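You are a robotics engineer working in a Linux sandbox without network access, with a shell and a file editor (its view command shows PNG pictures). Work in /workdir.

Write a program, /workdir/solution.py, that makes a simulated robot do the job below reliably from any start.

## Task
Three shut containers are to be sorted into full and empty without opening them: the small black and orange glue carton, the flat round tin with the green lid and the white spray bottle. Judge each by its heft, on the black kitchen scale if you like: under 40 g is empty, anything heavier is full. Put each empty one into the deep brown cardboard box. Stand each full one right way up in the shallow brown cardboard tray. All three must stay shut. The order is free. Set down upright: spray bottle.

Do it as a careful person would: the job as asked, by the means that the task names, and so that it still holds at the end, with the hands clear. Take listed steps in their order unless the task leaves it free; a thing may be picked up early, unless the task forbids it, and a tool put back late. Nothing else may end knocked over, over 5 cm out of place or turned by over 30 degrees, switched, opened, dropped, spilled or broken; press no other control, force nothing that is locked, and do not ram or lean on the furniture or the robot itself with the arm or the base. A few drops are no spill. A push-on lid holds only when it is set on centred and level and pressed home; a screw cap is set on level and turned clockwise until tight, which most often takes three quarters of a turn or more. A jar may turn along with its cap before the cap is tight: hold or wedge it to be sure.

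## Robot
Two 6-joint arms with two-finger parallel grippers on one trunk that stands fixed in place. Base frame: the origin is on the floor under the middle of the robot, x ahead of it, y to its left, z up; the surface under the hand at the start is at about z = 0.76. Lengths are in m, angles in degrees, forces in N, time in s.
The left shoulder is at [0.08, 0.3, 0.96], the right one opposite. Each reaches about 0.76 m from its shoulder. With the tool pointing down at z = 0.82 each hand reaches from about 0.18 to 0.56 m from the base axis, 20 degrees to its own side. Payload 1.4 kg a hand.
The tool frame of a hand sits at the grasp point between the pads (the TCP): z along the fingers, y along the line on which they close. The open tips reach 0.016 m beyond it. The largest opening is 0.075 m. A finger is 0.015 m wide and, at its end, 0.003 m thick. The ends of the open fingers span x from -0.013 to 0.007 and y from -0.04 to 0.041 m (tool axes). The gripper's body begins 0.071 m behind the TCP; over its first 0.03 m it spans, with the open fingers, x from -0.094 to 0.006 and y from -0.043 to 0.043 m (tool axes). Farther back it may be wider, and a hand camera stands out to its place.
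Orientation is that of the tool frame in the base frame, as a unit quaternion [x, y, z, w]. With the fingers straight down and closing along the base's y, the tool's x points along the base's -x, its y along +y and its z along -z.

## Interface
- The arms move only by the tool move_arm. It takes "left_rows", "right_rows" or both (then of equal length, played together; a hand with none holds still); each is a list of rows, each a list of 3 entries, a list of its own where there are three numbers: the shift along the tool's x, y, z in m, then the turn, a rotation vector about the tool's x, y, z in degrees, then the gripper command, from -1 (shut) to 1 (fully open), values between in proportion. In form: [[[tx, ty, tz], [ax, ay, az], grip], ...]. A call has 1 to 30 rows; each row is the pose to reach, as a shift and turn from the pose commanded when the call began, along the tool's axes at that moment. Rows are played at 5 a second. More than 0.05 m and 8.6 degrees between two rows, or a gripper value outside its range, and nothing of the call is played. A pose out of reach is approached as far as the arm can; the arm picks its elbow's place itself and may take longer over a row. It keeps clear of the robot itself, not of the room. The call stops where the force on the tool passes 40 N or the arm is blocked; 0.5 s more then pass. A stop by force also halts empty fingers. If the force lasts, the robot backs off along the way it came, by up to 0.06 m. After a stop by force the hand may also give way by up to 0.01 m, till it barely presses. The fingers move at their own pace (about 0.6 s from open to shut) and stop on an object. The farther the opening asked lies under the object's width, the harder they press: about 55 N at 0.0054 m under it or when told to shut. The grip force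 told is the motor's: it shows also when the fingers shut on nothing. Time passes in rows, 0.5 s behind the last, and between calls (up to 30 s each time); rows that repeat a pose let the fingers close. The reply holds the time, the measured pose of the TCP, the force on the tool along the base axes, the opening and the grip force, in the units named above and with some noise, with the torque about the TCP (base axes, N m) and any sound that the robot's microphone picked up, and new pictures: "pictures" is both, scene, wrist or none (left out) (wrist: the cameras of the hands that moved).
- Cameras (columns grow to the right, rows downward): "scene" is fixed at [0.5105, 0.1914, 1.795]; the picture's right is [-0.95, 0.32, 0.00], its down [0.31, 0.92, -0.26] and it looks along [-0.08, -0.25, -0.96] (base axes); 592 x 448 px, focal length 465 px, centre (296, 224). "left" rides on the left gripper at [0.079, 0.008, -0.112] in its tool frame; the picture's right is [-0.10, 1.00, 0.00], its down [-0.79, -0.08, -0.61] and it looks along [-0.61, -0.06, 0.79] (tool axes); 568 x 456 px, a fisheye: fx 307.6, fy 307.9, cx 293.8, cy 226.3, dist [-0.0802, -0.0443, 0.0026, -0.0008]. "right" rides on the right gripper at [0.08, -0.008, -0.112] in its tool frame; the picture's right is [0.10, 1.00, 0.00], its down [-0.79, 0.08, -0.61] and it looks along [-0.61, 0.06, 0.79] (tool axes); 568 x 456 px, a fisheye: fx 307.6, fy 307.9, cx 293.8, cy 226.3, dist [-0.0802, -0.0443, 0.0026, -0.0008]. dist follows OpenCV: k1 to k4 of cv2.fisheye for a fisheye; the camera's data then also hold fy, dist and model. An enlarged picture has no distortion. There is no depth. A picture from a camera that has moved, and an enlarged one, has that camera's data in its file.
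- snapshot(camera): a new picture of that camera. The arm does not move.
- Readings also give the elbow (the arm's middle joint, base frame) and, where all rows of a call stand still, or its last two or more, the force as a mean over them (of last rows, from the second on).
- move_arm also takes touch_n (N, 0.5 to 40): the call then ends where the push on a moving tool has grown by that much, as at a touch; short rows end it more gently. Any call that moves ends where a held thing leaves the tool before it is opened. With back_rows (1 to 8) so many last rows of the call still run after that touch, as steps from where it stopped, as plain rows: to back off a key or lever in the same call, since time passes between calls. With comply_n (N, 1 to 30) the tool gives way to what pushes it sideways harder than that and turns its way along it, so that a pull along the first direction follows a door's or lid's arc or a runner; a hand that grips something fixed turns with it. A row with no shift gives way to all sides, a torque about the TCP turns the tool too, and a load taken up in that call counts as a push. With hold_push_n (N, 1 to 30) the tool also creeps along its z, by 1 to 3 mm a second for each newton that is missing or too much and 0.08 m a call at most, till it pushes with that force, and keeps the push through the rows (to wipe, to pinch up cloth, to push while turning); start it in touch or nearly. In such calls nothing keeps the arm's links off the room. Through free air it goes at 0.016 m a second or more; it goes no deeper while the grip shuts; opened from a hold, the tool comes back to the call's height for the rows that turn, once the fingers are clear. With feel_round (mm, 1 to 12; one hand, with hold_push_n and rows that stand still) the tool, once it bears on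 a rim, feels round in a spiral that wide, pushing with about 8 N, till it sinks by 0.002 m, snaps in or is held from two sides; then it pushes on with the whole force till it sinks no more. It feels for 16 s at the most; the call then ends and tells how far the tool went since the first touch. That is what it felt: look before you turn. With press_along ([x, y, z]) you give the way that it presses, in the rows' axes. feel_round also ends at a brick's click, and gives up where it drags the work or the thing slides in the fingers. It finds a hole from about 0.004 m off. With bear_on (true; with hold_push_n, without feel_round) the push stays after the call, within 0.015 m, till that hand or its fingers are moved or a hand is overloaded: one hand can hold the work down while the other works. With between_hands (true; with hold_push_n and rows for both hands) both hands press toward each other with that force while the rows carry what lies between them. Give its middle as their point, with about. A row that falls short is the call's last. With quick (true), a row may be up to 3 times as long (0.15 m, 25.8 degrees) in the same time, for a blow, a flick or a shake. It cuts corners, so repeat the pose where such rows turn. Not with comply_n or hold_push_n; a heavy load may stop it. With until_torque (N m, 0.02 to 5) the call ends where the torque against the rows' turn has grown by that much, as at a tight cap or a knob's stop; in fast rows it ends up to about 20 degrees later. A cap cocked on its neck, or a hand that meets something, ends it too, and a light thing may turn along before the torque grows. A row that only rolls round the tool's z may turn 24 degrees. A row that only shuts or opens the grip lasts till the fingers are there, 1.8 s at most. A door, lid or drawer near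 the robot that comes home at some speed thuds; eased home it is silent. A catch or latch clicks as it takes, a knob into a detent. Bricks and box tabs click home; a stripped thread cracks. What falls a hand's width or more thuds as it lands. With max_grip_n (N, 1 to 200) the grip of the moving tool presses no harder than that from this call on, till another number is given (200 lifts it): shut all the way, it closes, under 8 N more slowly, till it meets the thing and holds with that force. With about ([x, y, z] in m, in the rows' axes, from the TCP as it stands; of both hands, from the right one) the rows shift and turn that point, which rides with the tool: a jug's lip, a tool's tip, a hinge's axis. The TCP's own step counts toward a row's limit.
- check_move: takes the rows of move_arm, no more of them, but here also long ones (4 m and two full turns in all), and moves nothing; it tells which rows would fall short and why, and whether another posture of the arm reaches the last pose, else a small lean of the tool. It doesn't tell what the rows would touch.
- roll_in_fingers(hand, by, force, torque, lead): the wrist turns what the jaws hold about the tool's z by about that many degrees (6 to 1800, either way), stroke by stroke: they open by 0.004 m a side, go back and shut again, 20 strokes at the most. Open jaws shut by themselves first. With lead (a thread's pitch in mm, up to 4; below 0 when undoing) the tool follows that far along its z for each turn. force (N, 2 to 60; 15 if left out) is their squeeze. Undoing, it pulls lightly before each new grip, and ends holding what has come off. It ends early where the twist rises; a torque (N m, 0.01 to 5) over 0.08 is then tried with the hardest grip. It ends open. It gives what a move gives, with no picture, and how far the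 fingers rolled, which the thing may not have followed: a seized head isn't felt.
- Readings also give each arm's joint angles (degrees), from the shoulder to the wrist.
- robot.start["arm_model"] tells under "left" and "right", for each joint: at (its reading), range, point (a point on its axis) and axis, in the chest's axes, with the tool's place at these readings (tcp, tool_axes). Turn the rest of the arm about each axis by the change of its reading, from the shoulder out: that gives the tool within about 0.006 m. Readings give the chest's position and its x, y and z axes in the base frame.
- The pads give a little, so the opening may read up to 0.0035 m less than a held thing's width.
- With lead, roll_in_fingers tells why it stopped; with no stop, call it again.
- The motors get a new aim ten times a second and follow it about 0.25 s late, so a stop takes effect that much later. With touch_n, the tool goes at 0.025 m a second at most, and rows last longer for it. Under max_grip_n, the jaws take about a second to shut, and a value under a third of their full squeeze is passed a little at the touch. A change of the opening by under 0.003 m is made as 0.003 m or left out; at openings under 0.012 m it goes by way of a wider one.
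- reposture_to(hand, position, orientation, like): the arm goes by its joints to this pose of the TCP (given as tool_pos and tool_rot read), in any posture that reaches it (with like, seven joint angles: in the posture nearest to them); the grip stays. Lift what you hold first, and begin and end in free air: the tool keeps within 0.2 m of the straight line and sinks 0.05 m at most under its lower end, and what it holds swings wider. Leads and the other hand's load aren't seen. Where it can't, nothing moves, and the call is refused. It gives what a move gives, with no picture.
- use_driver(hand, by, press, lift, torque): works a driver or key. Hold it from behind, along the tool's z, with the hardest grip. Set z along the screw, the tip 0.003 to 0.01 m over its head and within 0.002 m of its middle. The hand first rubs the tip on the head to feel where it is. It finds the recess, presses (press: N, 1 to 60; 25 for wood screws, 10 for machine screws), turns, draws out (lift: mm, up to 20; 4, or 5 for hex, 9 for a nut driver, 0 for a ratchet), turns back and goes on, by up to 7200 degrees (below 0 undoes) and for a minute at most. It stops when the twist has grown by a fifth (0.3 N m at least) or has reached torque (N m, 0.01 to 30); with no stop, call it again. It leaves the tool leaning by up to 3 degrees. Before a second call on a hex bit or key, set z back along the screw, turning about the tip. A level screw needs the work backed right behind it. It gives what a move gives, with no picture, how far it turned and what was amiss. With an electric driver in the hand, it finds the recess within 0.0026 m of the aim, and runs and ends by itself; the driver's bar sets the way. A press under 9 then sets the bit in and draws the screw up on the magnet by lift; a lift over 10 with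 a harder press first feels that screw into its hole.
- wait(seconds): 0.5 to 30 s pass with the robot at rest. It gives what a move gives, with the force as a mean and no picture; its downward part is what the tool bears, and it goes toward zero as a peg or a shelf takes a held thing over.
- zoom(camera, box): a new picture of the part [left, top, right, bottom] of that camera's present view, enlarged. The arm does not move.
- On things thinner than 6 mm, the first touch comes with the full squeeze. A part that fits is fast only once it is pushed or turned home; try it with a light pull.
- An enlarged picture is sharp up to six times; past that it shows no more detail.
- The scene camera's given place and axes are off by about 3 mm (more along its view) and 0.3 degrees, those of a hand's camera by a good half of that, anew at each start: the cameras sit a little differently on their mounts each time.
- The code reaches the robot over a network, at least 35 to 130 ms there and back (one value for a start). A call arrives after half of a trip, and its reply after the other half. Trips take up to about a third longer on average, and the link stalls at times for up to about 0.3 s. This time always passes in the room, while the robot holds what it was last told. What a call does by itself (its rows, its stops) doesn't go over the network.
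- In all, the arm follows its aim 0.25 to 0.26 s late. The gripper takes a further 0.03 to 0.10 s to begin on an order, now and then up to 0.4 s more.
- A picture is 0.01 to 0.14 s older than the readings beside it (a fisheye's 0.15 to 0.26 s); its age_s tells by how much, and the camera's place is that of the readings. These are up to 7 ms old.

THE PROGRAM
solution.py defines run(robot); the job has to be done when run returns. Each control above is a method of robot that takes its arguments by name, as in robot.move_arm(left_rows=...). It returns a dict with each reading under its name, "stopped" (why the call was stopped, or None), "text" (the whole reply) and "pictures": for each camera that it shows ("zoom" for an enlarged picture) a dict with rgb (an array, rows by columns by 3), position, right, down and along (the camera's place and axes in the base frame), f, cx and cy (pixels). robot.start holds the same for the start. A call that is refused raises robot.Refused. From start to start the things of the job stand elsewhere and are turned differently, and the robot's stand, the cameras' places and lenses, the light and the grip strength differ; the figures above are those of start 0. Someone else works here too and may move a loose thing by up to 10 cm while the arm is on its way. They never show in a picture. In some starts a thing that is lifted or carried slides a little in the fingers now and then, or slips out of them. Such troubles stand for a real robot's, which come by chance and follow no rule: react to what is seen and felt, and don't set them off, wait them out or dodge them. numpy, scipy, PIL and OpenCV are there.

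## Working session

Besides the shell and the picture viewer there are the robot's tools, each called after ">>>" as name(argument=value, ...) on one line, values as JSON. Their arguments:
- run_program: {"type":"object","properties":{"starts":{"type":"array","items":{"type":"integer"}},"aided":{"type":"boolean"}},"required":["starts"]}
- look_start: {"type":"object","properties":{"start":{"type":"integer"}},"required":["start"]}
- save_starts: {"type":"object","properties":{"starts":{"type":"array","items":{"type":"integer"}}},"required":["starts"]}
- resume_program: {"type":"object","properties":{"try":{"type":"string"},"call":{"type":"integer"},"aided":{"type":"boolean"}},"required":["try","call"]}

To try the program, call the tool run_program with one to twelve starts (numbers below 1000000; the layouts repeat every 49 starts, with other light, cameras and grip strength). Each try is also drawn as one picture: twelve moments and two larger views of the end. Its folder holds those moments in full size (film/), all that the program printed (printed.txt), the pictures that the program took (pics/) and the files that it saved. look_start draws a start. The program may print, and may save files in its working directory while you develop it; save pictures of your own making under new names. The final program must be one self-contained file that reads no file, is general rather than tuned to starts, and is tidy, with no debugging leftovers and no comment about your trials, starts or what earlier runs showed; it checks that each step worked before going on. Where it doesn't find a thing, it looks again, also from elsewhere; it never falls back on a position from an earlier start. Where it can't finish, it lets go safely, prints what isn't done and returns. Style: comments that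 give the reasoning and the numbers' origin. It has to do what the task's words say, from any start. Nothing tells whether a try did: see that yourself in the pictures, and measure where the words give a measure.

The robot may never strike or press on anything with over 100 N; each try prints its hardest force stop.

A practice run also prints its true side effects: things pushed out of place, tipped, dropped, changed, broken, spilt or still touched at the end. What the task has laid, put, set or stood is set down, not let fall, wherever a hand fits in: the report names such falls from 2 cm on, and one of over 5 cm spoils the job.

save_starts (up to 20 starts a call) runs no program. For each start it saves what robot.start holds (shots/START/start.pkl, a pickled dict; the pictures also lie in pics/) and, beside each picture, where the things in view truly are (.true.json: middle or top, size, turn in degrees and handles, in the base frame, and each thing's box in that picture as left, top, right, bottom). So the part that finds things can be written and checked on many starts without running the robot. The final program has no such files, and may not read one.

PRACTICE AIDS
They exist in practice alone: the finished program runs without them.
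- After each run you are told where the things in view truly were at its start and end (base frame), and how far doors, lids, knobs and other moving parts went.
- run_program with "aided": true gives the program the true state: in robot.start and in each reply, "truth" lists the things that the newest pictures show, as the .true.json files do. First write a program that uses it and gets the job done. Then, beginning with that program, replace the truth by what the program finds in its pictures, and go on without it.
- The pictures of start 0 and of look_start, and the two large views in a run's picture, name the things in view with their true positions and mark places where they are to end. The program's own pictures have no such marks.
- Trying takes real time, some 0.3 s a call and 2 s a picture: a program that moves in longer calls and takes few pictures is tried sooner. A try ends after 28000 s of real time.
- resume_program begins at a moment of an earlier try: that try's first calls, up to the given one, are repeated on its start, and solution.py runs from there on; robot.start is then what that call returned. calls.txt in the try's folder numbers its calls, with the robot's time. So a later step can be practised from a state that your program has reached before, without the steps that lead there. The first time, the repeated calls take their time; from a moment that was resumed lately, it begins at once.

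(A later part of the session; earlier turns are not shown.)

```bash
cd /workdir; cat src/45_lookout.py
```

```text
# ---------------------------------------------------------------------------------------------
# Keeping track of the things
# ---------------------------------------------------------------------------------------------

WITHIN_REACH = (0.25, 0.88, -0.7, 0.6)      # x and y limits of the table that the arms can work on
MOVED_AT_MOST = 0.12                        # the other worker's 10 cm, and a margin


class Lookout:
    """Keeps the known things, and what is known of the arms' errors, true to the pictures."""

    def __init__(self, robot, arms, planner):
        self.robot, self.arms, self.planner, self.things = robot, arms, planner, planner.things

    def held(self):
        """Bring the places of held things up to date, and return their names."""
        carried = [arm.grasp.thing_at(arm.pose()) for arm in self.arms if arm.grasp]
        self.things.update((thing.name, thing) for thing in carried)
        return [thing.name for thing in carried]

    def lose(self, name):
        if name in self.things:
            self.planner.missed.append(self.things.pop(name))

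    def view(self, camera, box=None):
        """A new picture, or an enlarged part of one, with the robot blocked out."""
        if box:
            view = View(self.robot.zoom(camera=camera, box=box)["pictures"]["zoom"])
        else:
            view = View(self.robot.snapshot(camera=camera)["pictures"][camera])
        for arm in self.arms:
            if camera == arm.name:      # its place is reckoned from the readings and shares their errors
                tcp, axes, _ = arm.truly(arm.joints)
                view.shift(np.r_[rotation_vector(axes @ arm.axes.T), tcp - arm.tcp], arm.tcp)
            if camera in (arm.name, "scene"):
                for body in arm.bodies(whole=camera == "scene"):
                    view.block_out(body)
        return view

    def close_up(self, camera, view, points):
        pixels, size = view.project(points), np.array(view.rgb.shape[1::-1])
        middle = (pixels.min(axis=0) + pixels.max(axis=0)) / 2
        half = np.minimum(np.maximum(np.ptp(pixels, axis=0) / 2 + 10, 40), size / 2)
        middle = np.clip(middle, half, size - half)
        return self.view(camera, np.r_[middle - half, middle + half].astype(int).tolist())

    def taken(self, thing, unsure):
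        """Whether a known thing of the same kind stands there already."""
        return any(other.overlaps(thing) for name, other in self.things.items()
                   if name not in unsure and name != thing.name and (name in FIXTURES) == (thing.name in FIXTURES))

    def area(self, name):
        """Where to search. Past an arm that carries something, a far-off likeness is not trusted."""
        last = self.planner.last_known().get(name)
        if last is None or not (name in self.things or self.held()):
            return WITHIN_REACH
        return np.repeat(last.place[:2], 2) + MOVED_AT_MOST * np.array([-1, 1, -1, 1])

    def sightings(self, camera, view, name, unsure):
        """Places where the view shows this thing, as (how well, thing), each checked close up."""
        others, shape, found = list(self.things.values()), SHAPES[name], []
        to_beat = max(0.5, support(view, self.things[name], others)[0] if name in self.things else 0)
        for score, thing in candidates(view, name, shape, TABLE, self.area(name), 4):
            if name in CONTAINERS:      # on the scale or in a box it is a little nearer the camera
                sight = thing.place + shape.plan[0, 0, 2] * UP - view.eye
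                thing = thing.moved(sight / sight[2] * (self.planner.level(thing.place) - TABLE))
            if name == "scale":
                thing = right_way_round(view, thing, others)
            thing = fit(view, [thing], [0.01], others, (3, 2, 2))[0][0]
            borne, share = support(view, thing, others)
            again = any(norm(thing.place - other.place) < 0.01 for _, other in found)
            # Where it has been missed twice, the scene camera is fooled by something else.
            fooled = camera == "scene" and 2 <= sum(old.name == name and norm(old.place - thing.place) < 0.02
                                                    for old in self.planner.missed)
            if (score > 0.45 and borne > to_beat and share > 0.25 and tints_fit(view, thing, others)
                    and not (again or fooled or self.taken(thing, unsure))):
                if camera == "scene":
                    close = self.close_up(camera, view, thing.world(shape.corners))
                    thing = fit(close, [thing], [0.005], others, (12, 8, 5, 3))[0][0]
                    borne = (borne + support(close, thing, others)[0]) / 2
                if borne > 0.6:
                    found.append((borne + score, thing))
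        return found

    def search(self, camera, view, names):
        """Look for these things, and put them on the list where they are found."""
        unsure = set(names)
        # Box and tray look alike from above, so they compete for the same sightings.
        for rivals in (("box", "tray"), ("scale",), ("bottle",), ("carton",), ("tin",)):
            found = [pair for name in rivals if name in names for pair in self.sightings(camera, view, name, unsure)]
            for _, thing in sorted(found, key=lambda pair: -pair[0]):
                if thing.name in unsure and not self.taken(thing, unsure):
                    self.things[thing.name] = thing
                    unsure.remove(thing.name)
        if len(self.things) > 0:
            self.planner.chart()

    def survey(self):
        """Check all things with the scene camera, and search for those that aren't where they were."""
        view, held = self.view("scene"), self.held()
        others = list(self.things.values())
        doubted = [name for name in SHAPES if name not in self.things]
        for thing in others:
            # Hand and scene camera may disagree by a few millimetres without anything having moved.
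            seen = fit(view, [thing], [0.004], others, (3, 2, 2))[0][0]
            borne, share = support(view, seen, others)
            if thing.name not in held and share > 0.25:
                if borne < 0.75 or norm(seen.place - thing.place) > 0.004:
                    doubted.append(thing.name)
                if borne < 0.4 and share > 0.4:
                    self.lose(thing.name)
        self.search("scene", view, doubted)

    def look(self, arm, target=None):
        """Correct the arm's readings, and the target's place, by a picture of the hand's camera."""
        effect, before = arm.expect()
        view, pivot, held = self.view(arm.name), arm.truly(arm.joints)[0], self.held()
        others = list(self.things.values())
        in_sight = {thing.name: visible_edges(view, thing, others)[1] for thing in others if thing.name not in held}
        things = [thing for thing in others if in_sight.get(thing.name, 0) > 0.1]
        if in_sight.get(target, 0) < 0.2:       # behind a wall or the fingers it can't be checked
            target = None
        match = register(view, things, target, others, pivot, before)
        believable = match.score > 0.05 and match.change @ np.linalg.solve(before, match.change) < 40
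        if believable:
            arm.learn(effect, before, match.change, match.after)
        seen = [thing for thing, borne in zip(match.things, match.borne) if thing.name == target and borne > 0.5]
        if target and not (believable and seen):
            self.lose(target)
            raise Trouble(f"the {target} isn't where it was")
        self.things.update((thing.name, thing) for thing in seen)
        return match.view

    def read_scale(self, arm):
        """Grams on the display if two enlarged pictures agree on them, else None."""
        view, scale = self.look(arm, "scale"), self.things["scale"]
        frame = scale.world(oblong(DISPLAY_X - 0.02, DISPLAY_X + 0.02, -0.04, 0.04, 0.018))
        readings = []
        for _ in range(2):
            close = self.close_up(arm.name, view, frame)
            readings.append(read_display(close, fit(close, [scale], [0.003], [], (16, 10, 6, 4))[0][0]))
        return readings[0] if readings[0] == readings[1] else None
```

```bash
cd /workdir; cat src/00_head.py src/20_vision.py
```

```text
"""Sort a glue carton, a tin and a spray bottle into full (tray) and empty (deep box).

The scene camera finds the things. The hand cameras correct the arms' readings against those
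things and check each one again just before the hand closes on it or sets it down. A thing is
hefted as it is lifted; what is too light for the arm to feel is weighed on the scale. Every
move is planned against the known shapes, and the job goes on from a fresh look after each step,
so a thing that was moved or has slipped is simply found and taken again.

Lengths are in m, forces in N and angles in radians unless a name or comment says otherwise.
"""
import collections
import copy
import functools
import itertools

import cv2
import numpy as np
from scipy.ndimage import minimum_filter1d
from scipy.spatial import ConvexHull
from scipy.spatial.transform import Rotation

TABLE = 0.76                      # height of the table top, from the robot's description
EMPTY_BELOW = 40                  # grams, from the task
UP = np.array([0.0, 0.0, 1.0])
rad = np.radians
norm = np.linalg.norm


def turn(axis, angle):
    """Rotation matrices about the axis 0, 1 or 2 (x, y, z) for an angle or an array of them."""
    angle = np.asarray(angle, float)
    i, j = (axis + 1) % 3, (axis + 2) % 3
    matrix = np.zeros(angle.shape + (3, 3))
    matrix[..., axis, axis] = 1
    matrix[..., i, i] = matrix[..., j, j] = np.cos(angle)
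    matrix[..., j, i] = np.sin(angle)
    matrix[..., i, j] = -np.sin(angle)
    return matrix


def rotation(vector):
    return Rotation.from_rotvec(vector).as_matrix()


def rotation_vector(matrix):
    return Rotation.from_matrix(matrix).as_rotvec()


def wrap(angle):
    return (angle + np.pi) % (2 * np.pi) - np.pi


def unit(vectors):
    vectors = np.asarray(vectors, float)
    return vectors / (norm(vectors, axis=-1, keepdims=True) + 1e-12)


# ---------------------------------------------------------------------------------------------
# Seeing
# ---------------------------------------------------------------------------------------------

def step_strength(change, step):
    """How well a change of colour fits the expected step: its size, less where it runs against."""
    size = norm(change, axis=-1)
    return np.where(np.any(step, axis=-1), (size + (change * step).sum(axis=-1)) / 2, size)


def sample(image, pixels):
    """Bilinear samples at an array of (column, row); a pixel's middle is at +0.5."""
    if not pixels.size:
        return np.zeros(pixels.shape[:-1] + image.shape[2:])
    grid = (pixels.reshape(len(pixels), -1, 2) - 0.5).astype(np.float32)
    values = cv2.remap(image, grid[..., 0], grid[..., 1], cv2.INTER_LINEAR)
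    return values.reshape(pixels.shape[:-1] + image.shape[2:])


class View:
    """A picture with its camera. `usable` is 0 where the robot or the lens's rim is in the way."""

    def __init__(self, picture):
        self.rgb = picture["rgb"]
        self.eye = np.array(picture["position"], float)
        self.axes = rotation(rotation_vector(
            np.array([picture["right"], picture["down"], picture["along"]]).T))
        self.focal = np.array([picture["f"], picture.get("fy", picture["f"])])
        self.centre = np.array([picture["cx"], picture["cy"]])
        self.fisheye = picture.get("dist")
        # Logarithms turn a shadow into a plain offset of the brightness; the 8 tames dark grain.
        log = np.log(cv2.GaussianBlur(self.rgb.astype(np.float32), (0, 0), 0.7) + 8)
        self.colour = np.dstack([log.mean(axis=-1), 2 * (log[..., 0] - log[..., 1]),
                                 1.5 * (log[..., 1] - log[..., 2])])
        self.usable = np.zeros(self.rgb.shape[:2], np.float32)
        self.usable[3:-3, 3:-3] = 1
        if self.fisheye is not None:
            rows, columns = np.indices(self.usable.shape)
            off_axis = np.hypot(columns - self.centre[0], rows - self.centre[1])
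            self.usable[off_axis > 0.88 * self.focal[0]] = 0

    def project(self, points):
        seen = (np.asarray(points) - self.eye) @ self.axes
        if self.fisheye is None:
            return self.centre + self.focal * seen[..., :2] / np.maximum(seen[..., 2:], 1e-3)
        aside = norm(seen[..., :2], axis=-1, keepdims=True) + 1e-12
        angle = np.minimum(np.arctan2(aside, seen[..., 2:]), 1.25)  # the lens model folds back later
        bent = angle * np.polyval([*self.fisheye[::-1], 1], angle ** 2)
        return self.centre + self.focal * seen[..., :2] * bent / aside

    def shift(self, change, pivot):
        """Move the camera: a rotation vector about the pivot, then a shift."""
        spin = rotation(change[:3])
        self.eye, self.axes = pivot + spin @ (self.eye - pivot) + change[3:], spin @ self.axes

    def block_out(self, corners):
        """Mark what a convex body covers as unusable (its chords are sampled, as they bend)."""
        chords = corners[:, None, None] + (corners[None, :, None] - corners[:, None, None]) \
            * np.linspace(0, 1, 5)[:, None]
        hull = cv2.convexHull(self.project(chords.reshape(-1, 3)).astype(np.int32))
        cv2.fillConvexPoly(self.usable, hull, 0)

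    def shows(self, points, things=()):
        shown = sample(self.usable, self.project(points)) > 0.5
        for thing in things:
            shown &= ~thing.hides(points, self.eye)
        return shown

    def normals(self, edges):
        """Pixels, inward normals and lengths in the picture of these edge samples."""
        pixels = self.project(edges[:, 0])
        along = self.project(edges[:, 0] + edges[:, 1]) - pixels
        normal = unit(along[:, ::-1] * [-1, 1])
        inward = self.project(edges[:, 0] + 0.001 * edges[:, 2]) - pixels
        normal[(normal * inward).sum(axis=1) < 0] *= -1
        return pixels, normal, norm(along, axis=1)

    def nearest_edges(self, pixels, normal, steps, reach):
        """Offset along each normal of the best edge within reach, and its clearness (0 to 1)."""
        offsets = np.arange(-reach - 1, reach + 1.01, 0.5)
        line = pixels[:, None] + normal[:, None] * offsets[:, None]
        sideways = normal[:, None, ::-1] * [-1, 1]
        profile = sum(sample(self.colour, line + k * sideways) for k in (-1.5, 0, 1.5)) / 3
        strength = step_strength((profile[:, 4:] - profile[:, :-4]) / 2, steps[:, None])
        offsets = offsets[2:-2]
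        # The root keeps a strong edge nearby from drawing the match off a fair one right here.
        peak = strength >= np.maximum(np.roll(strength, 1, axis=1), np.roll(strength, -1, axis=1))
        peak[:, [0, -1]] = False
        best = (peak * np.sqrt(strength.clip(0)) * np.exp(-(offsets / reach) ** 2)).argmax(axis=1)
        found = np.take_along_axis(strength * peak, best[:, None], axis=1)[:, 0]
        return offsets[best], np.clip((found - GRAIN) / (CLEAR_EDGE - GRAIN), 0, 1)


GRAIN, CLEAR_EDGE = 0.015, 0.06    # change of log colour per pixel: the table's grain, a real edge
CELL = 0.0025                      # cell of the search grid: about one pixel of the scene camera


def edge_map(slopes, direction, step):
    """Where a picture has an edge whose inside lies in that direction (0 to 1, a cell's leeway)."""
    cos, sin = np.cos(direction), np.sin(direction)
    across = step_strength(cos * slopes[0] + sin * slopes[1], step)
    along = norm(cos * slopes[1] - sin * slopes[0], axis=-1)
    return cv2.dilate(np.clip((across - along) / CLEAR_EDGE, 0, 1).astype(np.float32), np.ones((2, 2)))


def candidates(view, name, shape, level, area, count):
    """The best places for a shape standing at that level within (x0, x1, y0, y1).

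    Redrawn as if seen from straight above at the height of the shape's plan, the picture shows
    that plan in its true size wherever it is, so only place and turn have to be tried.
    """
    pad = int(shape.radius / CELL) + 2
    xs, ys = (np.arange(low - pad * CELL, high + pad * CELL, CELL) for low, high in (area[:2], area[2:]))
    grid = np.stack(np.meshgrid(xs, ys, level + shape.plan[0, 0, 2], indexing="ij"), axis=-1)[:, :, 0]
    pixels = view.project(grid)
    pitch = norm(pixels[len(xs) // 2, 1:] - pixels[len(xs) // 2, :-1], axis=-1).mean()
    flat = sample(cv2.GaussianBlur(view.colour, (0, 0), max(0.1, 0.4 * pitch)), pixels)
    usable = cv2.erode(sample(view.usable, pixels), np.ones((3, 3))) > 0.9
    slopes, maps = np.gradient(flat, axis=(0, 1)), {}
    yaws = np.arange(0, shape.period + 1e-9, 2 * CELL / shape.radius)
    best = np.zeros((len(xs) - 2 * pad, len(ys) - 2 * pad), np.float32)
    best_yaw = best.copy()
    for yaw in yaws:
        score = np.zeros_like(best)
        for point, _, inward, step in shape.plan:
            sector = round((np.arctan2(inward[1], inward[0]) + yaw) * 8 / np.pi) % 16
            if (sector, *step) not in maps:
                # What is out of sight counts as a faint edge: neither for nor against the place.
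                maps[(sector, *step)] = np.where(usable, edge_map(slopes, sector * np.pi / 8, step),
                                                 np.float32(0.25))
            i, j = np.round((turn(2, yaw) @ point)[:2] / CELL).astype(int) + pad
            score += maps[(sector, *step)][i:i + score.shape[0], j:j + score.shape[1]]
        best_yaw[score > best] = yaw
        best = np.maximum(best, score)
    found = []
    for _ in range(count):
        i, j = np.unravel_index(best.argmax(), best.shape)
        place = (xs[i + pad] - CELL / 2, ys[j + pad] - CELL / 2, level)  # dilation adds half a cell
        found.append((best[i, j] / len(shape.plan), Thing(name, place, best_yaw[i, j], shape)))
        best[max(0, i - 5):i + 6, max(0, j - 5):j + 6] = 0
    return found


def visible_edges(view, thing, others):
    """The thing's edges that this view should show, and what share of them all that is."""
    edges = thing.edges(view.eye)
    edges = edges[~thing.hides(edges[:, 0], view.eye)]
    shown = view.shows(edges[:, 0], [other for other in others if other.name != thing.name])
    length = norm(edges[:, 1], axis=1)
    return edges[shown], length[shown].sum() / (length.sum() + 1e-9)


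def fit(view, things, leeways, others, reaches, camera=None):
    """Move things, and the camera if it has a prior, until their edges lie on the picture's.

    leeways: for each thing, how far off its place may be. reaches: the search width in pixels of
    each round. camera: (pivot, covariance, change made so far) of the camera's pose.
    Returns the fitted things, the camera's whole change and the covariance of that.
    """
    pivot, covariance, change = camera or (view.eye, np.eye(6) * 1e-12, np.zeros(6))
    state = np.r_[change, np.zeros(3 * len(things))]
    prior = np.diag(np.r_[np.zeros(6), np.outer(leeways, [1, 1, 6]).ravel() ** -2.0])
    prior[:6, :6] = np.linalg.inv(covariance)
    fitted, information = list(things), prior
    for reach in reaches:
        rows, offsets, weights = [], [], []
        for k, thing in enumerate(fitted):
            edges = visible_edges(view, thing, others)[0]
            if len(edges) < 4:
                continue
            pixels, normal, length = view.normals(edges)
            offset, clear = view.nearest_edges(pixels, normal, edges[:, 3], reach)
            pull = np.stack([((view.project(edges[:, 0] + nudge) - pixels) * normal).sum(axis=1) / 1e-5
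                             for nudge in np.eye(3) * 1e-5], axis=1)
            row = np.zeros((len(edges), len(state)))
            row[:, :3], row[:, 3:6] = np.cross(pull, edges[:, 0] - pivot), -pull
            row[:, 6 + 3 * k:9 + 3 * k] = np.c_[pull[:, :2], np.cross(edges[:, 0] - thing.place, pull)[:, 2]]
            rows.append(row)
            offsets.append(offset)
            weights.append(clear * length / 10)       # ten pixels of edge count as one measurement
        if not rows:
            break
        rows, offsets, weights = np.vstack(rows), np.concatenate(offsets), np.concatenate(weights)
        step = np.zeros(len(state))
        for _ in range(4):                            # edges that fit badly lose their say
            trust = weights / (1 + ((offsets - rows @ step) / (0.3 + reach / 4)) ** 2)
            information = rows.T @ (rows * trust[:, None]) + prior
            step = np.linalg.solve(information, rows.T @ (trust * offsets) - prior @ state)
        state += step
        view.shift(step[:6], pivot)
        pivot = pivot + step[3:6]
        fitted = [thing.moved(np.append(delta[:2], 0), delta[2] * (thing.shape.period > 0))
                  for thing, delta in zip(things, state[6:].reshape(-1, 3))]
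    return fitted, state[:6], np.linalg.inv(information)[:6, :6]


def support(view, thing, others):
    """The share of the thing's visible edges that the picture bears out, and the share visible."""
    edges, share = visible_edges(view, thing, others)
    if len(edges) < 4:
        return 0.0, 0.0
    pixels, normal, length = view.normals(edges)
    # The shapes are good to about 1.5 mm, which is several pixels from close by.
    leeway = max(1.0, 0.0015 * view.focal[0] / norm(edges[:, 0] - view.eye, axis=1).mean())
    offset, clear = view.nearest_edges(pixels, normal, edges[:, 3], 2 * leeway)
    return np.average(clear * (abs(offset) <= leeway), weights=length + 1e-9), share


Match = collections.namedtuple("Match", "score view things borne change after")


def register(view, things, target, others, pivot, before):
    """The Match of a hand camera's pose and the things' places that best explains its picture.

    `before` is the covariance of the pose (a turn about the pivot, then a shift), and only the
    target may be much out of place. A fit is easily caught by the wrong one of several parallel
    edges, so it is begun from many poses.
    """
    def attempt(things, change, reaches):
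        trial = copy.copy(view)
        trial.shift(change, pivot)
        leeways = [0.008 if thing.name == target else 0.002 for thing in things]
        things, change, after = fit(trial, things, leeways, others, reaches, (pivot + change[3:], before, change))
        borne, shares = np.reshape([support(trial, thing, others) for thing in things], (-1, 2)).T
        # Chance alone bears out about 0.3 of any outline. An unlikely pose counts against a match.
        score = (borne - 0.3) @ (shares * [1 + (thing.name == target) for thing in things])
        return Match(score - 0.01 * change @ np.linalg.solve(before, change), trial, things, borne, change, after)

    # First a grid of turns about the lens, as wide as the doubt; a fit reaches about 2 degrees.
    distance = next((norm(thing.place - view.eye) for thing in things if thing.name == target), 0.3)
    doubt = np.sqrt(np.trace(before[:3, :3]) / 3 + (np.trace(before[3:, 3:]) / 3 + 0.004 ** 2) / distance ** 2)
    grid = rad(2.5) * np.array(list(itertools.product(range(-4, 5), repeat=2)))
    best = max((attempt(things, np.r_[spin, np.cross(view.eye - pivot, spin)], (10, 6, 3))
                for spin in grid[norm(grid, axis=1) < 2.5 * doubt] @ view.axes[:, :2].T), key=lambda match: match.score)
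    # Then hops in all directions, mostly from the best so far.
    random = np.random.default_rng(0)
    for k in range(24):
        hop = random.multivariate_normal(np.zeros(6), before) * min(1.5, rad(2) / doubt)
        nudged = [thing.moved(np.append(random.normal(0, 0.004, 2), 0) * (thing.name == target)) for thing in things]
        match = attempt(nudged, hop + best.change * (k % 3 > 0 or doubt > rad(2)), (6, 4, 3, 2) if k % 2 else (16, 10, 6, 3, 2))
        best = max(best, match, key=lambda match: match.score)
    # What the picture doesn't bear out has been moved, and must have no say.
    return attempt([new if new.name == target else old for old, new, borne in zip(things, best.things, best.borne)
                    if borne > 0.4], best.change, (4, 3, 2))


def tint(view, thing, corners, others):
    """The colour of an oblong on the thing, or None if most of it is out of sight."""
    shares = np.array(list(itertools.product(np.linspace(0, 1, 7), repeat=2)))
    points = thing.world(corners[0] + shares @ (corners[[1, 3]] - corners[0]))
    shown = view.shows(points, [other for other in others if other.name != thing.name])
    return np.median(sample(view.colour, view.project(points[shown])), axis=0) if shown.mean() > 0.5 else None


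def tints_fit(view, thing, others):
    """False if a patch of the thing is in view and has the wrong colour."""
    return all((colour := tint(view, thing, corners, others)) is None or np.all((colour > least) & (colour < most))
               for corners, (least, most) in thing.shape.tints)
```

```bash
cd /workdir; cat src/10_shapes.py; cat dev/spoil.py; cat dev/debug.py
```

```text
# ---------------------------------------------------------------------------------------------
# Shapes. Their sizes were measured on enlarged pictures of the things.
# ---------------------------------------------------------------------------------------------

# How the colour changes on crossing an edge inwards, as (brightness, red over green, green over
# blue). Such steps survive changes of light far better than the colours themselves.
ANY_STEP = np.zeros(3)
GREENER = unit([0, -1, -0.2])
BLACKER = unit([-0.5, -1, -0.4])
WHITER = unit([1, -0.5, -0.4])
BRIGHTER = unit([1, 0, 0])
MORE_ORANGE = unit([1, 1, 1])
# Bounds on the same three numbers, wide enough for shade, glare and the cameras' colour casts.
BROWN = ([0, 0.15, 0.3], [9, 1, 1.1])
ORANGE = ([4, 0.22, 0.15], [9, 9, 9])
NOT_RED = ([0, -9, -9], [9, 0.12, 9])
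WHITE = ([4.9, -0.25, -0.25], [9, 0.25, 0.3])
GREY = ([0, -0.3, -0.3], [5.1, 0.3, 0.35])


def oblong(x0, x1, y0, y1, z):
    return np.array([[x0, y0, z], [x1, y0, z], [x1, y1, z], [x0, y1, z]], float)


def block(x0, x1, y0, y1, z0, z1):
    return np.vstack([oblong(x0, x1, y0, y1, z0), oblong(x0, x1, y0, y1, z1)])


def ring(half_x, half_y, z, corner=None, count=24):
    """A level ellipse or, given a corner radius, a rounded oblong; counter-clockwise."""
    angle = (np.arange(count) + 0.5) * 2 * np.pi / count
    way = np.c_[np.cos(angle), np.sin(angle)]
    half = np.array([half_x, half_y])
    flat = way * half if corner is None else np.sign(way) * (half - corner) + way * corner
    return np.c_[flat, np.full(count, z)]


def round_part(*radii_and_heights, count=24):
    return np.vstack([ring(r, r, z, count=count) for r, z in radii_and_heights])


def inside_by(hull, points):
    """How far points lie inside a convex outline on the table."""
    return -np.max([a * points[..., 0] + b * points[..., 1] + c for a, b, c in hull], axis=0)


def along_segments(starts, ends, inward, step, spacing):
    """Edge samples as rows of: point, stretch of edge it stands for, way inwards, colour step."""
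    counts = np.maximum(1, np.round(norm(ends - starts, axis=1) / spacing)).astype(int)
    which = np.repeat(np.arange(len(starts)), counts)
    place = np.arange(counts.sum()) - np.repeat(np.cumsum(counts) - counts, counts) + 0.5
    stretch = ((ends - starts) / counts[:, None])[which]
    return np.stack([starts[which] + stretch * place[:, None], stretch, inward[which],
                     np.tile(step, (len(which), 1))], axis=1)


def outline(corners, step=ANY_STEP, spacing=0.005):
    """Edge samples of a level, counter-clockwise polygon."""
    corners = np.asarray(corners, float)
    ends = np.roll(corners, -1, axis=0)
    return along_segments(corners, ends, unit(np.cross(UP, ends - corners)), step, spacing)


class Part:
    """A convex piece of a thing. With a colour step, its silhouette is looked for in pictures."""

    def __init__(self, corners, step=None):
        hull = ConvexHull(corners)
        self.corners, self.step, self.facets = corners, step, hull.equations
        self.planes = np.unique(hull.equations.round(6), axis=0)
        self.seams = np.array([(i, j, *np.delete(hull.simplices[i], k))
                               for i, row in enumerate(hull.neighbors)
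                               for k, j in enumerate(row) if i < j])

    def silhouette(self, eye):
        faces_eye = self.facets @ np.append(eye, 1) > 0
        seams = self.seams[faces_eye[self.seams[:, 0]] != faces_eye[self.seams[:, 1]]]
        starts, ends = self.corners[seams[:, 2]], self.corners[seams[:, 3]]
        inward = unit(self.corners.mean(axis=0) - (starts + ends) / 2)
        return along_segments(starts, ends, inward, self.step, 0.005)

    def distance(self, points):
        """Signed distance; near corners it errs on the safe, small side."""
        return (self.planes[:, :3] @ points.T + self.planes[:, 3:]).max(axis=0)

    def hides(self, points, eye):
        """Whether more than 2 mm of this part lie between each point and the eye."""
        height = points @ self.planes[:, :3].T + self.planes[:, 3] + 0.0004
        slope = unit(eye - points) @ self.planes[:, :3].T + 1e-12
        enter = np.where(slope < 0, -height / slope, 0).max(axis=1).clip(0)
        leave = np.where(slope > 0, -height / slope, np.inf).min(axis=1)
        return np.minimum(leave, norm(eye - points, axis=1)) > enter + 0.002


class Shape:
    """What a thing looks like. The first part of a fixture is what things stand on.

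    marks: painted or creased edges. plan: the level outlines by which it is first spotted.
    tints: oblongs on it, each with the least and the most that its colour can be.
    """

    def __init__(self, parts, marks=(), plan=(), period=0, tints=()):
        self.parts, self.marks, self.plan, self.tints = parts, list(marks), plan, tints
        self.period = rad(period)             # the turn after which it looks the same again
        self.corners = np.vstack([part.corners for part in parts])
        self.height = self.corners[:, 2].max()
        self.radius = norm(self.corners[:, :2], axis=1).max()
        seams = np.vstack([part.corners[part.seams[:, 2:]] for part in parts])
        skin = np.vstack([self.corners, along_segments(*seams.swapaxes(0, 1), seams[:, 0], ANY_STEP, 0.015)[:, 0]])
        self.skin = skin[np.unique(np.round(skin / 0.018), axis=0, return_index=True)[1]]


def open_box(a, b, height):
    """A cardboard box with half sides a and b, 3 mm walls and a floor 4 mm over the table."""
    walls = [(-a, a, -b, 0.003 - b), (-a, a, b - 0.003, b),
             (-a, 0.003 - a, -b, b), (a - 0.003, a, -b, b)]
    parts = [Part(block(-a, a, -b, b, 0, FLOOR))] + [Part(block(*wall, 0, height)) for wall in walls]
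    rim, floor, foot = (outline(oblong(inset - a, a - inset, inset - b, b - inset, z), spacing=0.01)
                        for inset, z in ((0.0015, height), (0.003, FLOOR), (0, 0)))
    return Shape(parts, [rim, floor, foot], rim, 180, [(oblong(-0.09, 0.09, -0.04, 0.04, height), BROWN)])


def carton_shape():
    label = outline([(-0.047, 0.0034, 0.026), (-0.039, -0.008, 0.026), (0.033, -0.008, 0.026),
                     (0.033, 0.0147, 0.026), (-0.039, 0.0147, 0.026)], MORE_ORANGE)
    bar = outline(oblong(-0.055, -0.0485, -0.014, 0.014, 0.026), BRIGHTER)
    body = Part(block(-0.059, 0.059, -0.017, 0.017, 0, 0.026), BLACKER)
    tabs = [Part(np.array([(x, side * (y + thick), z) for x, y in ((-0.059, 0.016), (-0.073, 0.019))
                           for thick in (0, 0.001) for z in (0.001, 0.025)])) for side in (1, -1)]
    top = outline(oblong(-0.059, 0.059, -0.017, 0.017, 0.026), BLACKER, 0.008)
    tints = [(oblong(-0.035, 0.03, -0.006, 0.013, 0.026), ORANGE), (oblong(0.037, 0.057, -0.014, 0.014, 0.026), NOT_RED)]
    return Shape([body] + tabs, [label, bar], np.vstack([top, label, bar]), 360, tints)


def tin_shape():
    lid = Part(round_part((0.0325, 0.009), (0.0325, 0.016), (0.0305, 0.019), count=32), GREENER)
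    body = Part(round_part((0.029, 0), (0.029, 0.009), count=12))
    return Shape([lid, body], [], outline(ring(0.032, 0.032, 0.016, count=32), GREENER), 0,
                 [(oblong(-0.02, 0.02, -0.02, 0.02, 0.019), NOT_RED)])


def bottle_shape():
    """The neck's axis is the origin, and the nozzle points along -x.

    Its parts reach into each other, so that no edge is expected where they join.
    """
    def bevelled(*profile):
        nudges = 0.0025 * np.vstack([np.eye(3), -np.eye(3)])
        return np.vstack([[x, y, z] + nudges for x, z in profile for y in (-0.0096, 0.0096)])

    body = [(ring(a, b, z) + ring(a, b, z, corner=b)) / 2         # fuller than an ellipse
            for a, b, z in ((0.053, 0.029, 0.003), (0.053, 0.029, 0.105), (0.0385, 0.0275, 0.135))]
    trigger = [oblong(x - 0.0031, x + 0.0031, -0.006, 0.006, z)
               for x, z in ((-0.0363, 0.25), (-0.0433, 0.222), (-0.0405, 0.2033))]
    parts = [Part(np.vstack([*body, round_part((0.0134, 0.1843)), 0.2 * UP]), ANY_STEP),
             Part(round_part((0.0134, 0.17), (0.0134, 0.22), count=16), ANY_STEP),            # neck
             Part(round_part((0.0162, 0.2105), (0.0162, 0.2282), count=16), GREENER),         # collar
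             Part(round_part((0.0107, 0.22), (0.0107, 0.2415), count=12), GREENER),           # stem
             Part(bevelled((-0.0419, 0.2521), (-0.0419, 0.2675), (0.0194, 0.2675), (0.0287, 0.2618),
                           (0.034, 0.244), (-0.01, 0.244)), ANY_STEP),                        # head
             Part(bevelled((0.017, 0.244), (0.034, 0.244), (0.0373, 0.2329), (0.034, 0.2303)), ANY_STEP),
             Part(block(-0.0576, -0.0445, -0.0071, 0.0071, 0.2542, 0.2686), GREENER),         # nozzle
             Part(np.vstack(trigger))]
    plan = [outline(oblong(-0.044, 0.036, -0.012, 0.012, 0.267), WHITER, 0.008),
            outline(oblong(-0.058, -0.044, -0.0075, 0.0075, 0.267), GREENER, 0.003)]
    tints = [(oblong(-0.036, 0.024, -0.006, 0.006, 0.27), WHITE), (oblong(-0.054, -0.048, -0.004, 0.004, 0.267), NOT_RED)]
    return Shape(parts, [], np.vstack(plan), 360, tints)


def scale_shape():
    """The display is on the -x side, and the tare button beside it."""
    slab = Part(np.vstack([ring(0.11, 0.085, z, corner=0.02) for z in (0.003, 0.018)]), BLACKER)
    button = Part(block(-0.096, -0.076, -0.065, -0.045, 0.018, 0.022))
    display = outline(oblong(DISPLAY_X - 0.012, DISPLAY_X + 0.012, -0.03, 0.03, 0.018), BRIGHTER)
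    top = outline(ring(0.11, 0.085, 0.018, corner=0.02, count=8), BLACKER, 0.012)
    return Shape([slab, button], [display], np.vstack([top, display]), 360,
                 [(oblong(-0.06, 0.09, -0.07, 0.07, 0.018), GREY)])


FLOOR = 0.004
DISPLAY_X = -0.086
SHAPES = {"box": open_box(0.1175, 0.0625, 0.085), "tray": open_box(0.122, 0.067, 0.025),
          "scale": scale_shape(), "bottle": bottle_shape(), "carton": carton_shape(),
          "tin": tin_shape()}


class Thing:
    """A shape at a place: the middle of its underside, and its turn about the vertical."""

    def __init__(self, name, place, yaw, shape=None):
        self.name, self.shape = name, shape or SHAPES[name]
        self.place, self.yaw = np.array(place, float), float(yaw)
        self.axes = turn(2, self.yaw)

    def moved(self, shift=0.0, spin=0.0):
        return Thing(self.name, self.place + shift, self.yaw + spin, self.shape)

    def local(self, points):
        return (points - self.place) @ self.axes

    def world(self, points):
        return np.asarray(points) @ self.axes.T + self.place

    def distance(self, points, bare=False):
        """Signed distances to the thing (`bare`: without its floor); beyond 8 cm a lower bound."""
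        x, y, z = np.moveaxis(points - self.place, -1, 0)
        result = np.maximum(np.sqrt(x * x + y * y) - self.shape.radius, z - self.shape.height)
        near = result < 0.08
        if near.any():
            local = self.local(points[near])
            result[near] = np.min([part.distance(local) for part in self.shape.parts[bare:]], axis=0)
        return result

    def overlaps(self, other):
        """Whether the two would stand on the same ground, by more than a measuring error."""
        ground = ConvexHull(self.world(self.shape.corners)[:, :2]).equations
        return inside_by(ground, np.vstack([other.world(other.shape.skin), other.place])).max() > 0.008

    def hides(self, points, eye):
        points, eye = self.local(points), self.local(eye)
        return np.any([part.hides(points, eye) for part in self.shape.parts], axis=0)

    def edges(self, eye):
        """The edge samples (see along_segments) to be expected from that eye, in the base frame."""
        rows = np.vstack(self.shape.marks + [part.silhouette(self.local(eye))
                                             for part in self.shape.parts if part.step is not None])
        rows[:, :3] = rows[:, :3] @ self.axes.T
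        rows[:, 0] += self.place
        return rows




# ===== practice only: turn the tin over first, then go on with the job =====
_tipping = Planner.spots
def _flip(s, arm, grasp, goal):
    poses, costs = _tipping(s, arm, grasp, goal)
    if goal == 'upright': poses[:, 4] -= rad(30); poses[:, 2] += .04
    return poses, costs
_init = Job.__init__
def _init2(s, robot):
    _init(s, robot); s.upturned.add('tin'); _S['spoil'] = True; Planner.spots = _flip; _S['job'] = s
Job.__init__ = _init2
_set_down = Job.set_down
def _set_down2(s, arm, pose):
    if _S['spoil'] and abs(pose[4] - arm.grasp.pose[4]) > 1:
        arm.go(pose, SLOW, within=.003); s.let_go(arm); s.lookout.lose('tin'); s.fallen.add('tin'); _S['spoil'] = False
        Planner.spots = _tipping; log('SPOILED'); s.robot.wait(seconds=2)
        if not TRUST: s.upturned.discard('tin')
    else: _set_down(s, arm, pose)
Job.set_down = _set_down2
TRUST = True
_undone = Job.undone
Job.undone = lambda s: [n for n in _undone(s) if n != 'carton']


# ===== development wrapper =====
import time as _time, pickle as _pickle, traceback as _tb
np.set_printoptions(precision=1, suppress=True, linewidth=220)
_LOG = open('log.txt', 'w'); _S = {'t': 0, 'n': 0, 'truth': {}, 'pic': 0, 'cpu': _time.process_time()}
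_print = print
def log(*a): _print(f"[{_S['n']:3d} {_S['t']:5.1f} c{_time.process_time()-_S['cpu']:3.0f}]", *a, file=_LOG, flush=True)
def print(*a): log('PRINT', *a)
_NAMES = {'box': 'packing box', 'tray': 'box lid', 'scale': 'kitchen scale', 'bottle': 'spray bottle', 'carton': 'glue box', 'tin': 'tin lid'}
def _true(n):
    t = _S['truth'].get(_NAMES[n])
    if not t: return None
    yaw = rad(t['yaw']); p = np.array([*t['centre'][:2], t['foot_top_z'][0]])
    if n == 'carton': p = p + turn(2, yaw) @ [.007, 0, 0]
    if n == 'bottle': p = p + turn(2, yaw) @ [.003, 0, 0]
    if n == 'scale': yaw += np.pi / 2
    if n == 'tin': p[2] -= .009; yaw = 0
    return Thing(n, p, yaw)
def _desc(t):
    s = f"{t.name}{t.place*1000}@{np.degrees(wrap(t.yaw)):.0f}"; T = _true(t.name)
    if T is not None:
        per = t.shape.period or 1e9
        s += f" err{(t.place-T.place)*1000}@{np.degrees(wrap((t.yaw-T.yaw)*2*np.pi/per)*per/2/np.pi)*(per<9):.0f}"
    return s
class _Robot:
    def __init__(s, r):
        s.r = r; s.start = r.start; s.Refused = r.Refused
        for t in r.start.get('truth') or []: _S['truth'][t['name']] = t
    def __getattr__(s, k):
        f = getattr(s.r, k)
        def g(**kw):
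            rep = f(**kw); _S['n'] += 1; _S['t'] = rep.get('time_s', _S['t'])
            if k == 'snapshot':
                for t in rep.get('truth') or []: _S['truth'][t['name']] = t
            if rep.get('stopped'): log('STOPPED', rep['stopped'])
            for line in rep['text'].split('\n'):
                if 'sound' in line.lower() or 'heard' in line.lower(): log('SOUND', line)
            return rep
        return g
def _wrap(cls, name, after=None, before=None):
    f = getattr(cls, name)
    def g(*a, **k):
        if before: before(*a, **k)
        r = f(*a, **k)
        if after: after(r, *a, **k)
        return r
    setattr(cls, name, g)
def _P(p): return np.r_[p[:3] * 1000, np.degrees(wrap(p[3:]))]
def _draw(view, things, tag):
    im = cv2.resize(np.ascontiguousarray(view.rgb[..., ::-1]), None, fx=1.5, fy=1.5, interpolation=cv2.INTER_CUBIC)
    m = cv2.resize(view.usable, im.shape[1::-1]) < .5; im[m] = im[m] * 0.6 + np.array([60, 0, 0])
    for t in things:
        for u in view.project(visible_edges(view, t, things)[0][:, 0]): cv2.circle(im, (int(u[0] * 1.5), int(u[1] * 1.5)), 1, (255, 0, 255), -1)
    cv2.imwrite(f"o{_S['n']:03d}_{tag}.jpg", im)
def _after_view(v, s, camera, box=None):
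    if not box: _S['view'] = v
_wrap(Lookout, 'view', _after_view)
def _after_survey(r, s):
    v = _S['view']; O = list(s.things.values()); _draw(v, O, 'scene')
    log('survey', ' '.join('%s:%.2f/%.2f' % (t.name, *support(v, t, O)) for t in O))
    for t in O:
        if _S.get('last' + t.name) is not t: log('     ', _desc(t)); _S['last' + t.name] = t
_wrap(Lookout, 'survey', _after_survey)
_wrap(Lookout, 'sightings', lambda r, s, cam, v, n, *a: log('   sightings', cam, n, [(round(float(b), 2), (t.place[:2] * 1000).round().tolist()) for b, t in r]))
_wrap(Lookout, 'lose', None, lambda s, n: log('LOSE', n))
_look = Lookout.look
def _look2(s, arm, target=None):
    p0 = arm.pose(); t0 = s.things.get(target); O0 = list(s.things.values())
    try: v = _look(s, arm, target)
    except Trouble: _draw(_S['view'], O0, 'fail' + arm.name); raise
    O = list(s.things.values()); _draw(v, O, arm.name)
    log('look', arm.name, target, 'dpose', _P(arm.pose() - p0), 'dthing', t0 and (s.things[target].place - t0.place)[:2] * 1000,
        ' '.join('%s:%.2f/%.2f' % (t.name, *u) for t in O if (u := support(v, t, O))[1] > .1), _desc(s.things[target]) if target else '')
    return v
Lookout.look = _look2
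_wrap(Lookout, 'read_scale', lambda r, *a: log('read', r))
_wrap(Arm, 'go', lambda r, s, pose, *a, **k: log('   go', s.name, _P(pose), 'miss', _P(s.pose() - pose), 'load %.1f heft %.1f gap %.1f' % (s.load, s.heft(), s.gap * 1000)))
def _creep(r, s, q, learning=.5):
    t = s.grasp.thing_at(s.pose()); p, a, _ = forward(s.side, q)
    log('      creep', (t.place - [0, 0, TABLE]) * 1000, 'miss', (s.tcp - p) * 1000, np.degrees(s.joints - q)[1:4], 'load %.1f heft %.1f gap %.1f' % (s.load, s.heft(), s.gap * 1000))
_wrap(Arm, 'creep', _creep)
_wrap(Job, 'lower', lambda r, *a: log('LOWERED %.1f' % (r * 1000)))
_wrap(Arm, 'shut', lambda r, s, f: log('   shut gap %.1f' % (s.gap * 1000), _P(s.pose())))
_wrap(Job, 'take', None, lambda s, arm, g: log('TAKE', arm.name, g.taken.name, _P(g.pose), 'gap', g.gap, 'cost %.1f' % g.cost, 'care', s.planner.care, "".join(s.planner.berths) or "-", 'skew %.0f' % np.degrees(wrap(g.pose[3] - g.taken.yaw))))
_wrap(Job, 'plan_delivery', lambda r, s, arm, goals: log('DELIVER', r[0], _P(r[1]), 'height %.0f' % (1000 * (r[2][0, 2] - r[1][2])), 'care', s.planner.care, "".join(s.planner.berths) or "-"))
_wrap(Job, 'set_down', None, lambda s, arm, pose: log('SETDOWN', _P(pose), 'at', _P(arm.pose())))
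_wrap(Job, 'look_around', None, lambda s: log('LOOKAROUND', [n for n in SHAPES if n not in s.things]))
def _dump(s):
    _pickle.dump(({n: (t.place, t.yaw) for n, t in s.things.items()}, [a.errors for a in s.arms], None, s.planner.resting,
                  {n: [s.next_goal(n)] * (n in s.undone()) for n in CONTAINERS}), open(f"s{_S['n']:03d}.pkl", 'wb'))
_wrap(Job, 'move_next', None, _dump)
_register = register
def register(view, things, target, others, pivot, before):
    ok, jpg = cv2.imencode('.png', view.rgb)
    T = lambda t: (t.name, t.place, t.yaw, t.shape is not SHAPES[t.name])
    _pickle.dump(dict(png=jpg, eye=view.eye, axes=view.axes, focal=view.focal, centre=view.centre, dist=view.fisheye, usable=np.packbits(view.usable > .5),
                      things=[t.name for t in things], others=[T(t) for t in others], pivot=pivot, before=before, target=target,
                      truth={n: T(t) for n in SHAPES if (t := _true(n)) is not None}), open(f"L{_S['n']:03d}.pkl", 'wb'))
    return _register(view, things, target, others, pivot, before)
_run = run
def run(robot):
    try: _run(_Robot(robot))
    except Exception: log(_tb.format_exc()); _print('CRASH', _tb.format_exc()[-300:])
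    log('END'); _print('calls', _S['n'], 'time', _S['t'], 'cpu %.0f' % (_time.process_time() - _S['cpu']))
```

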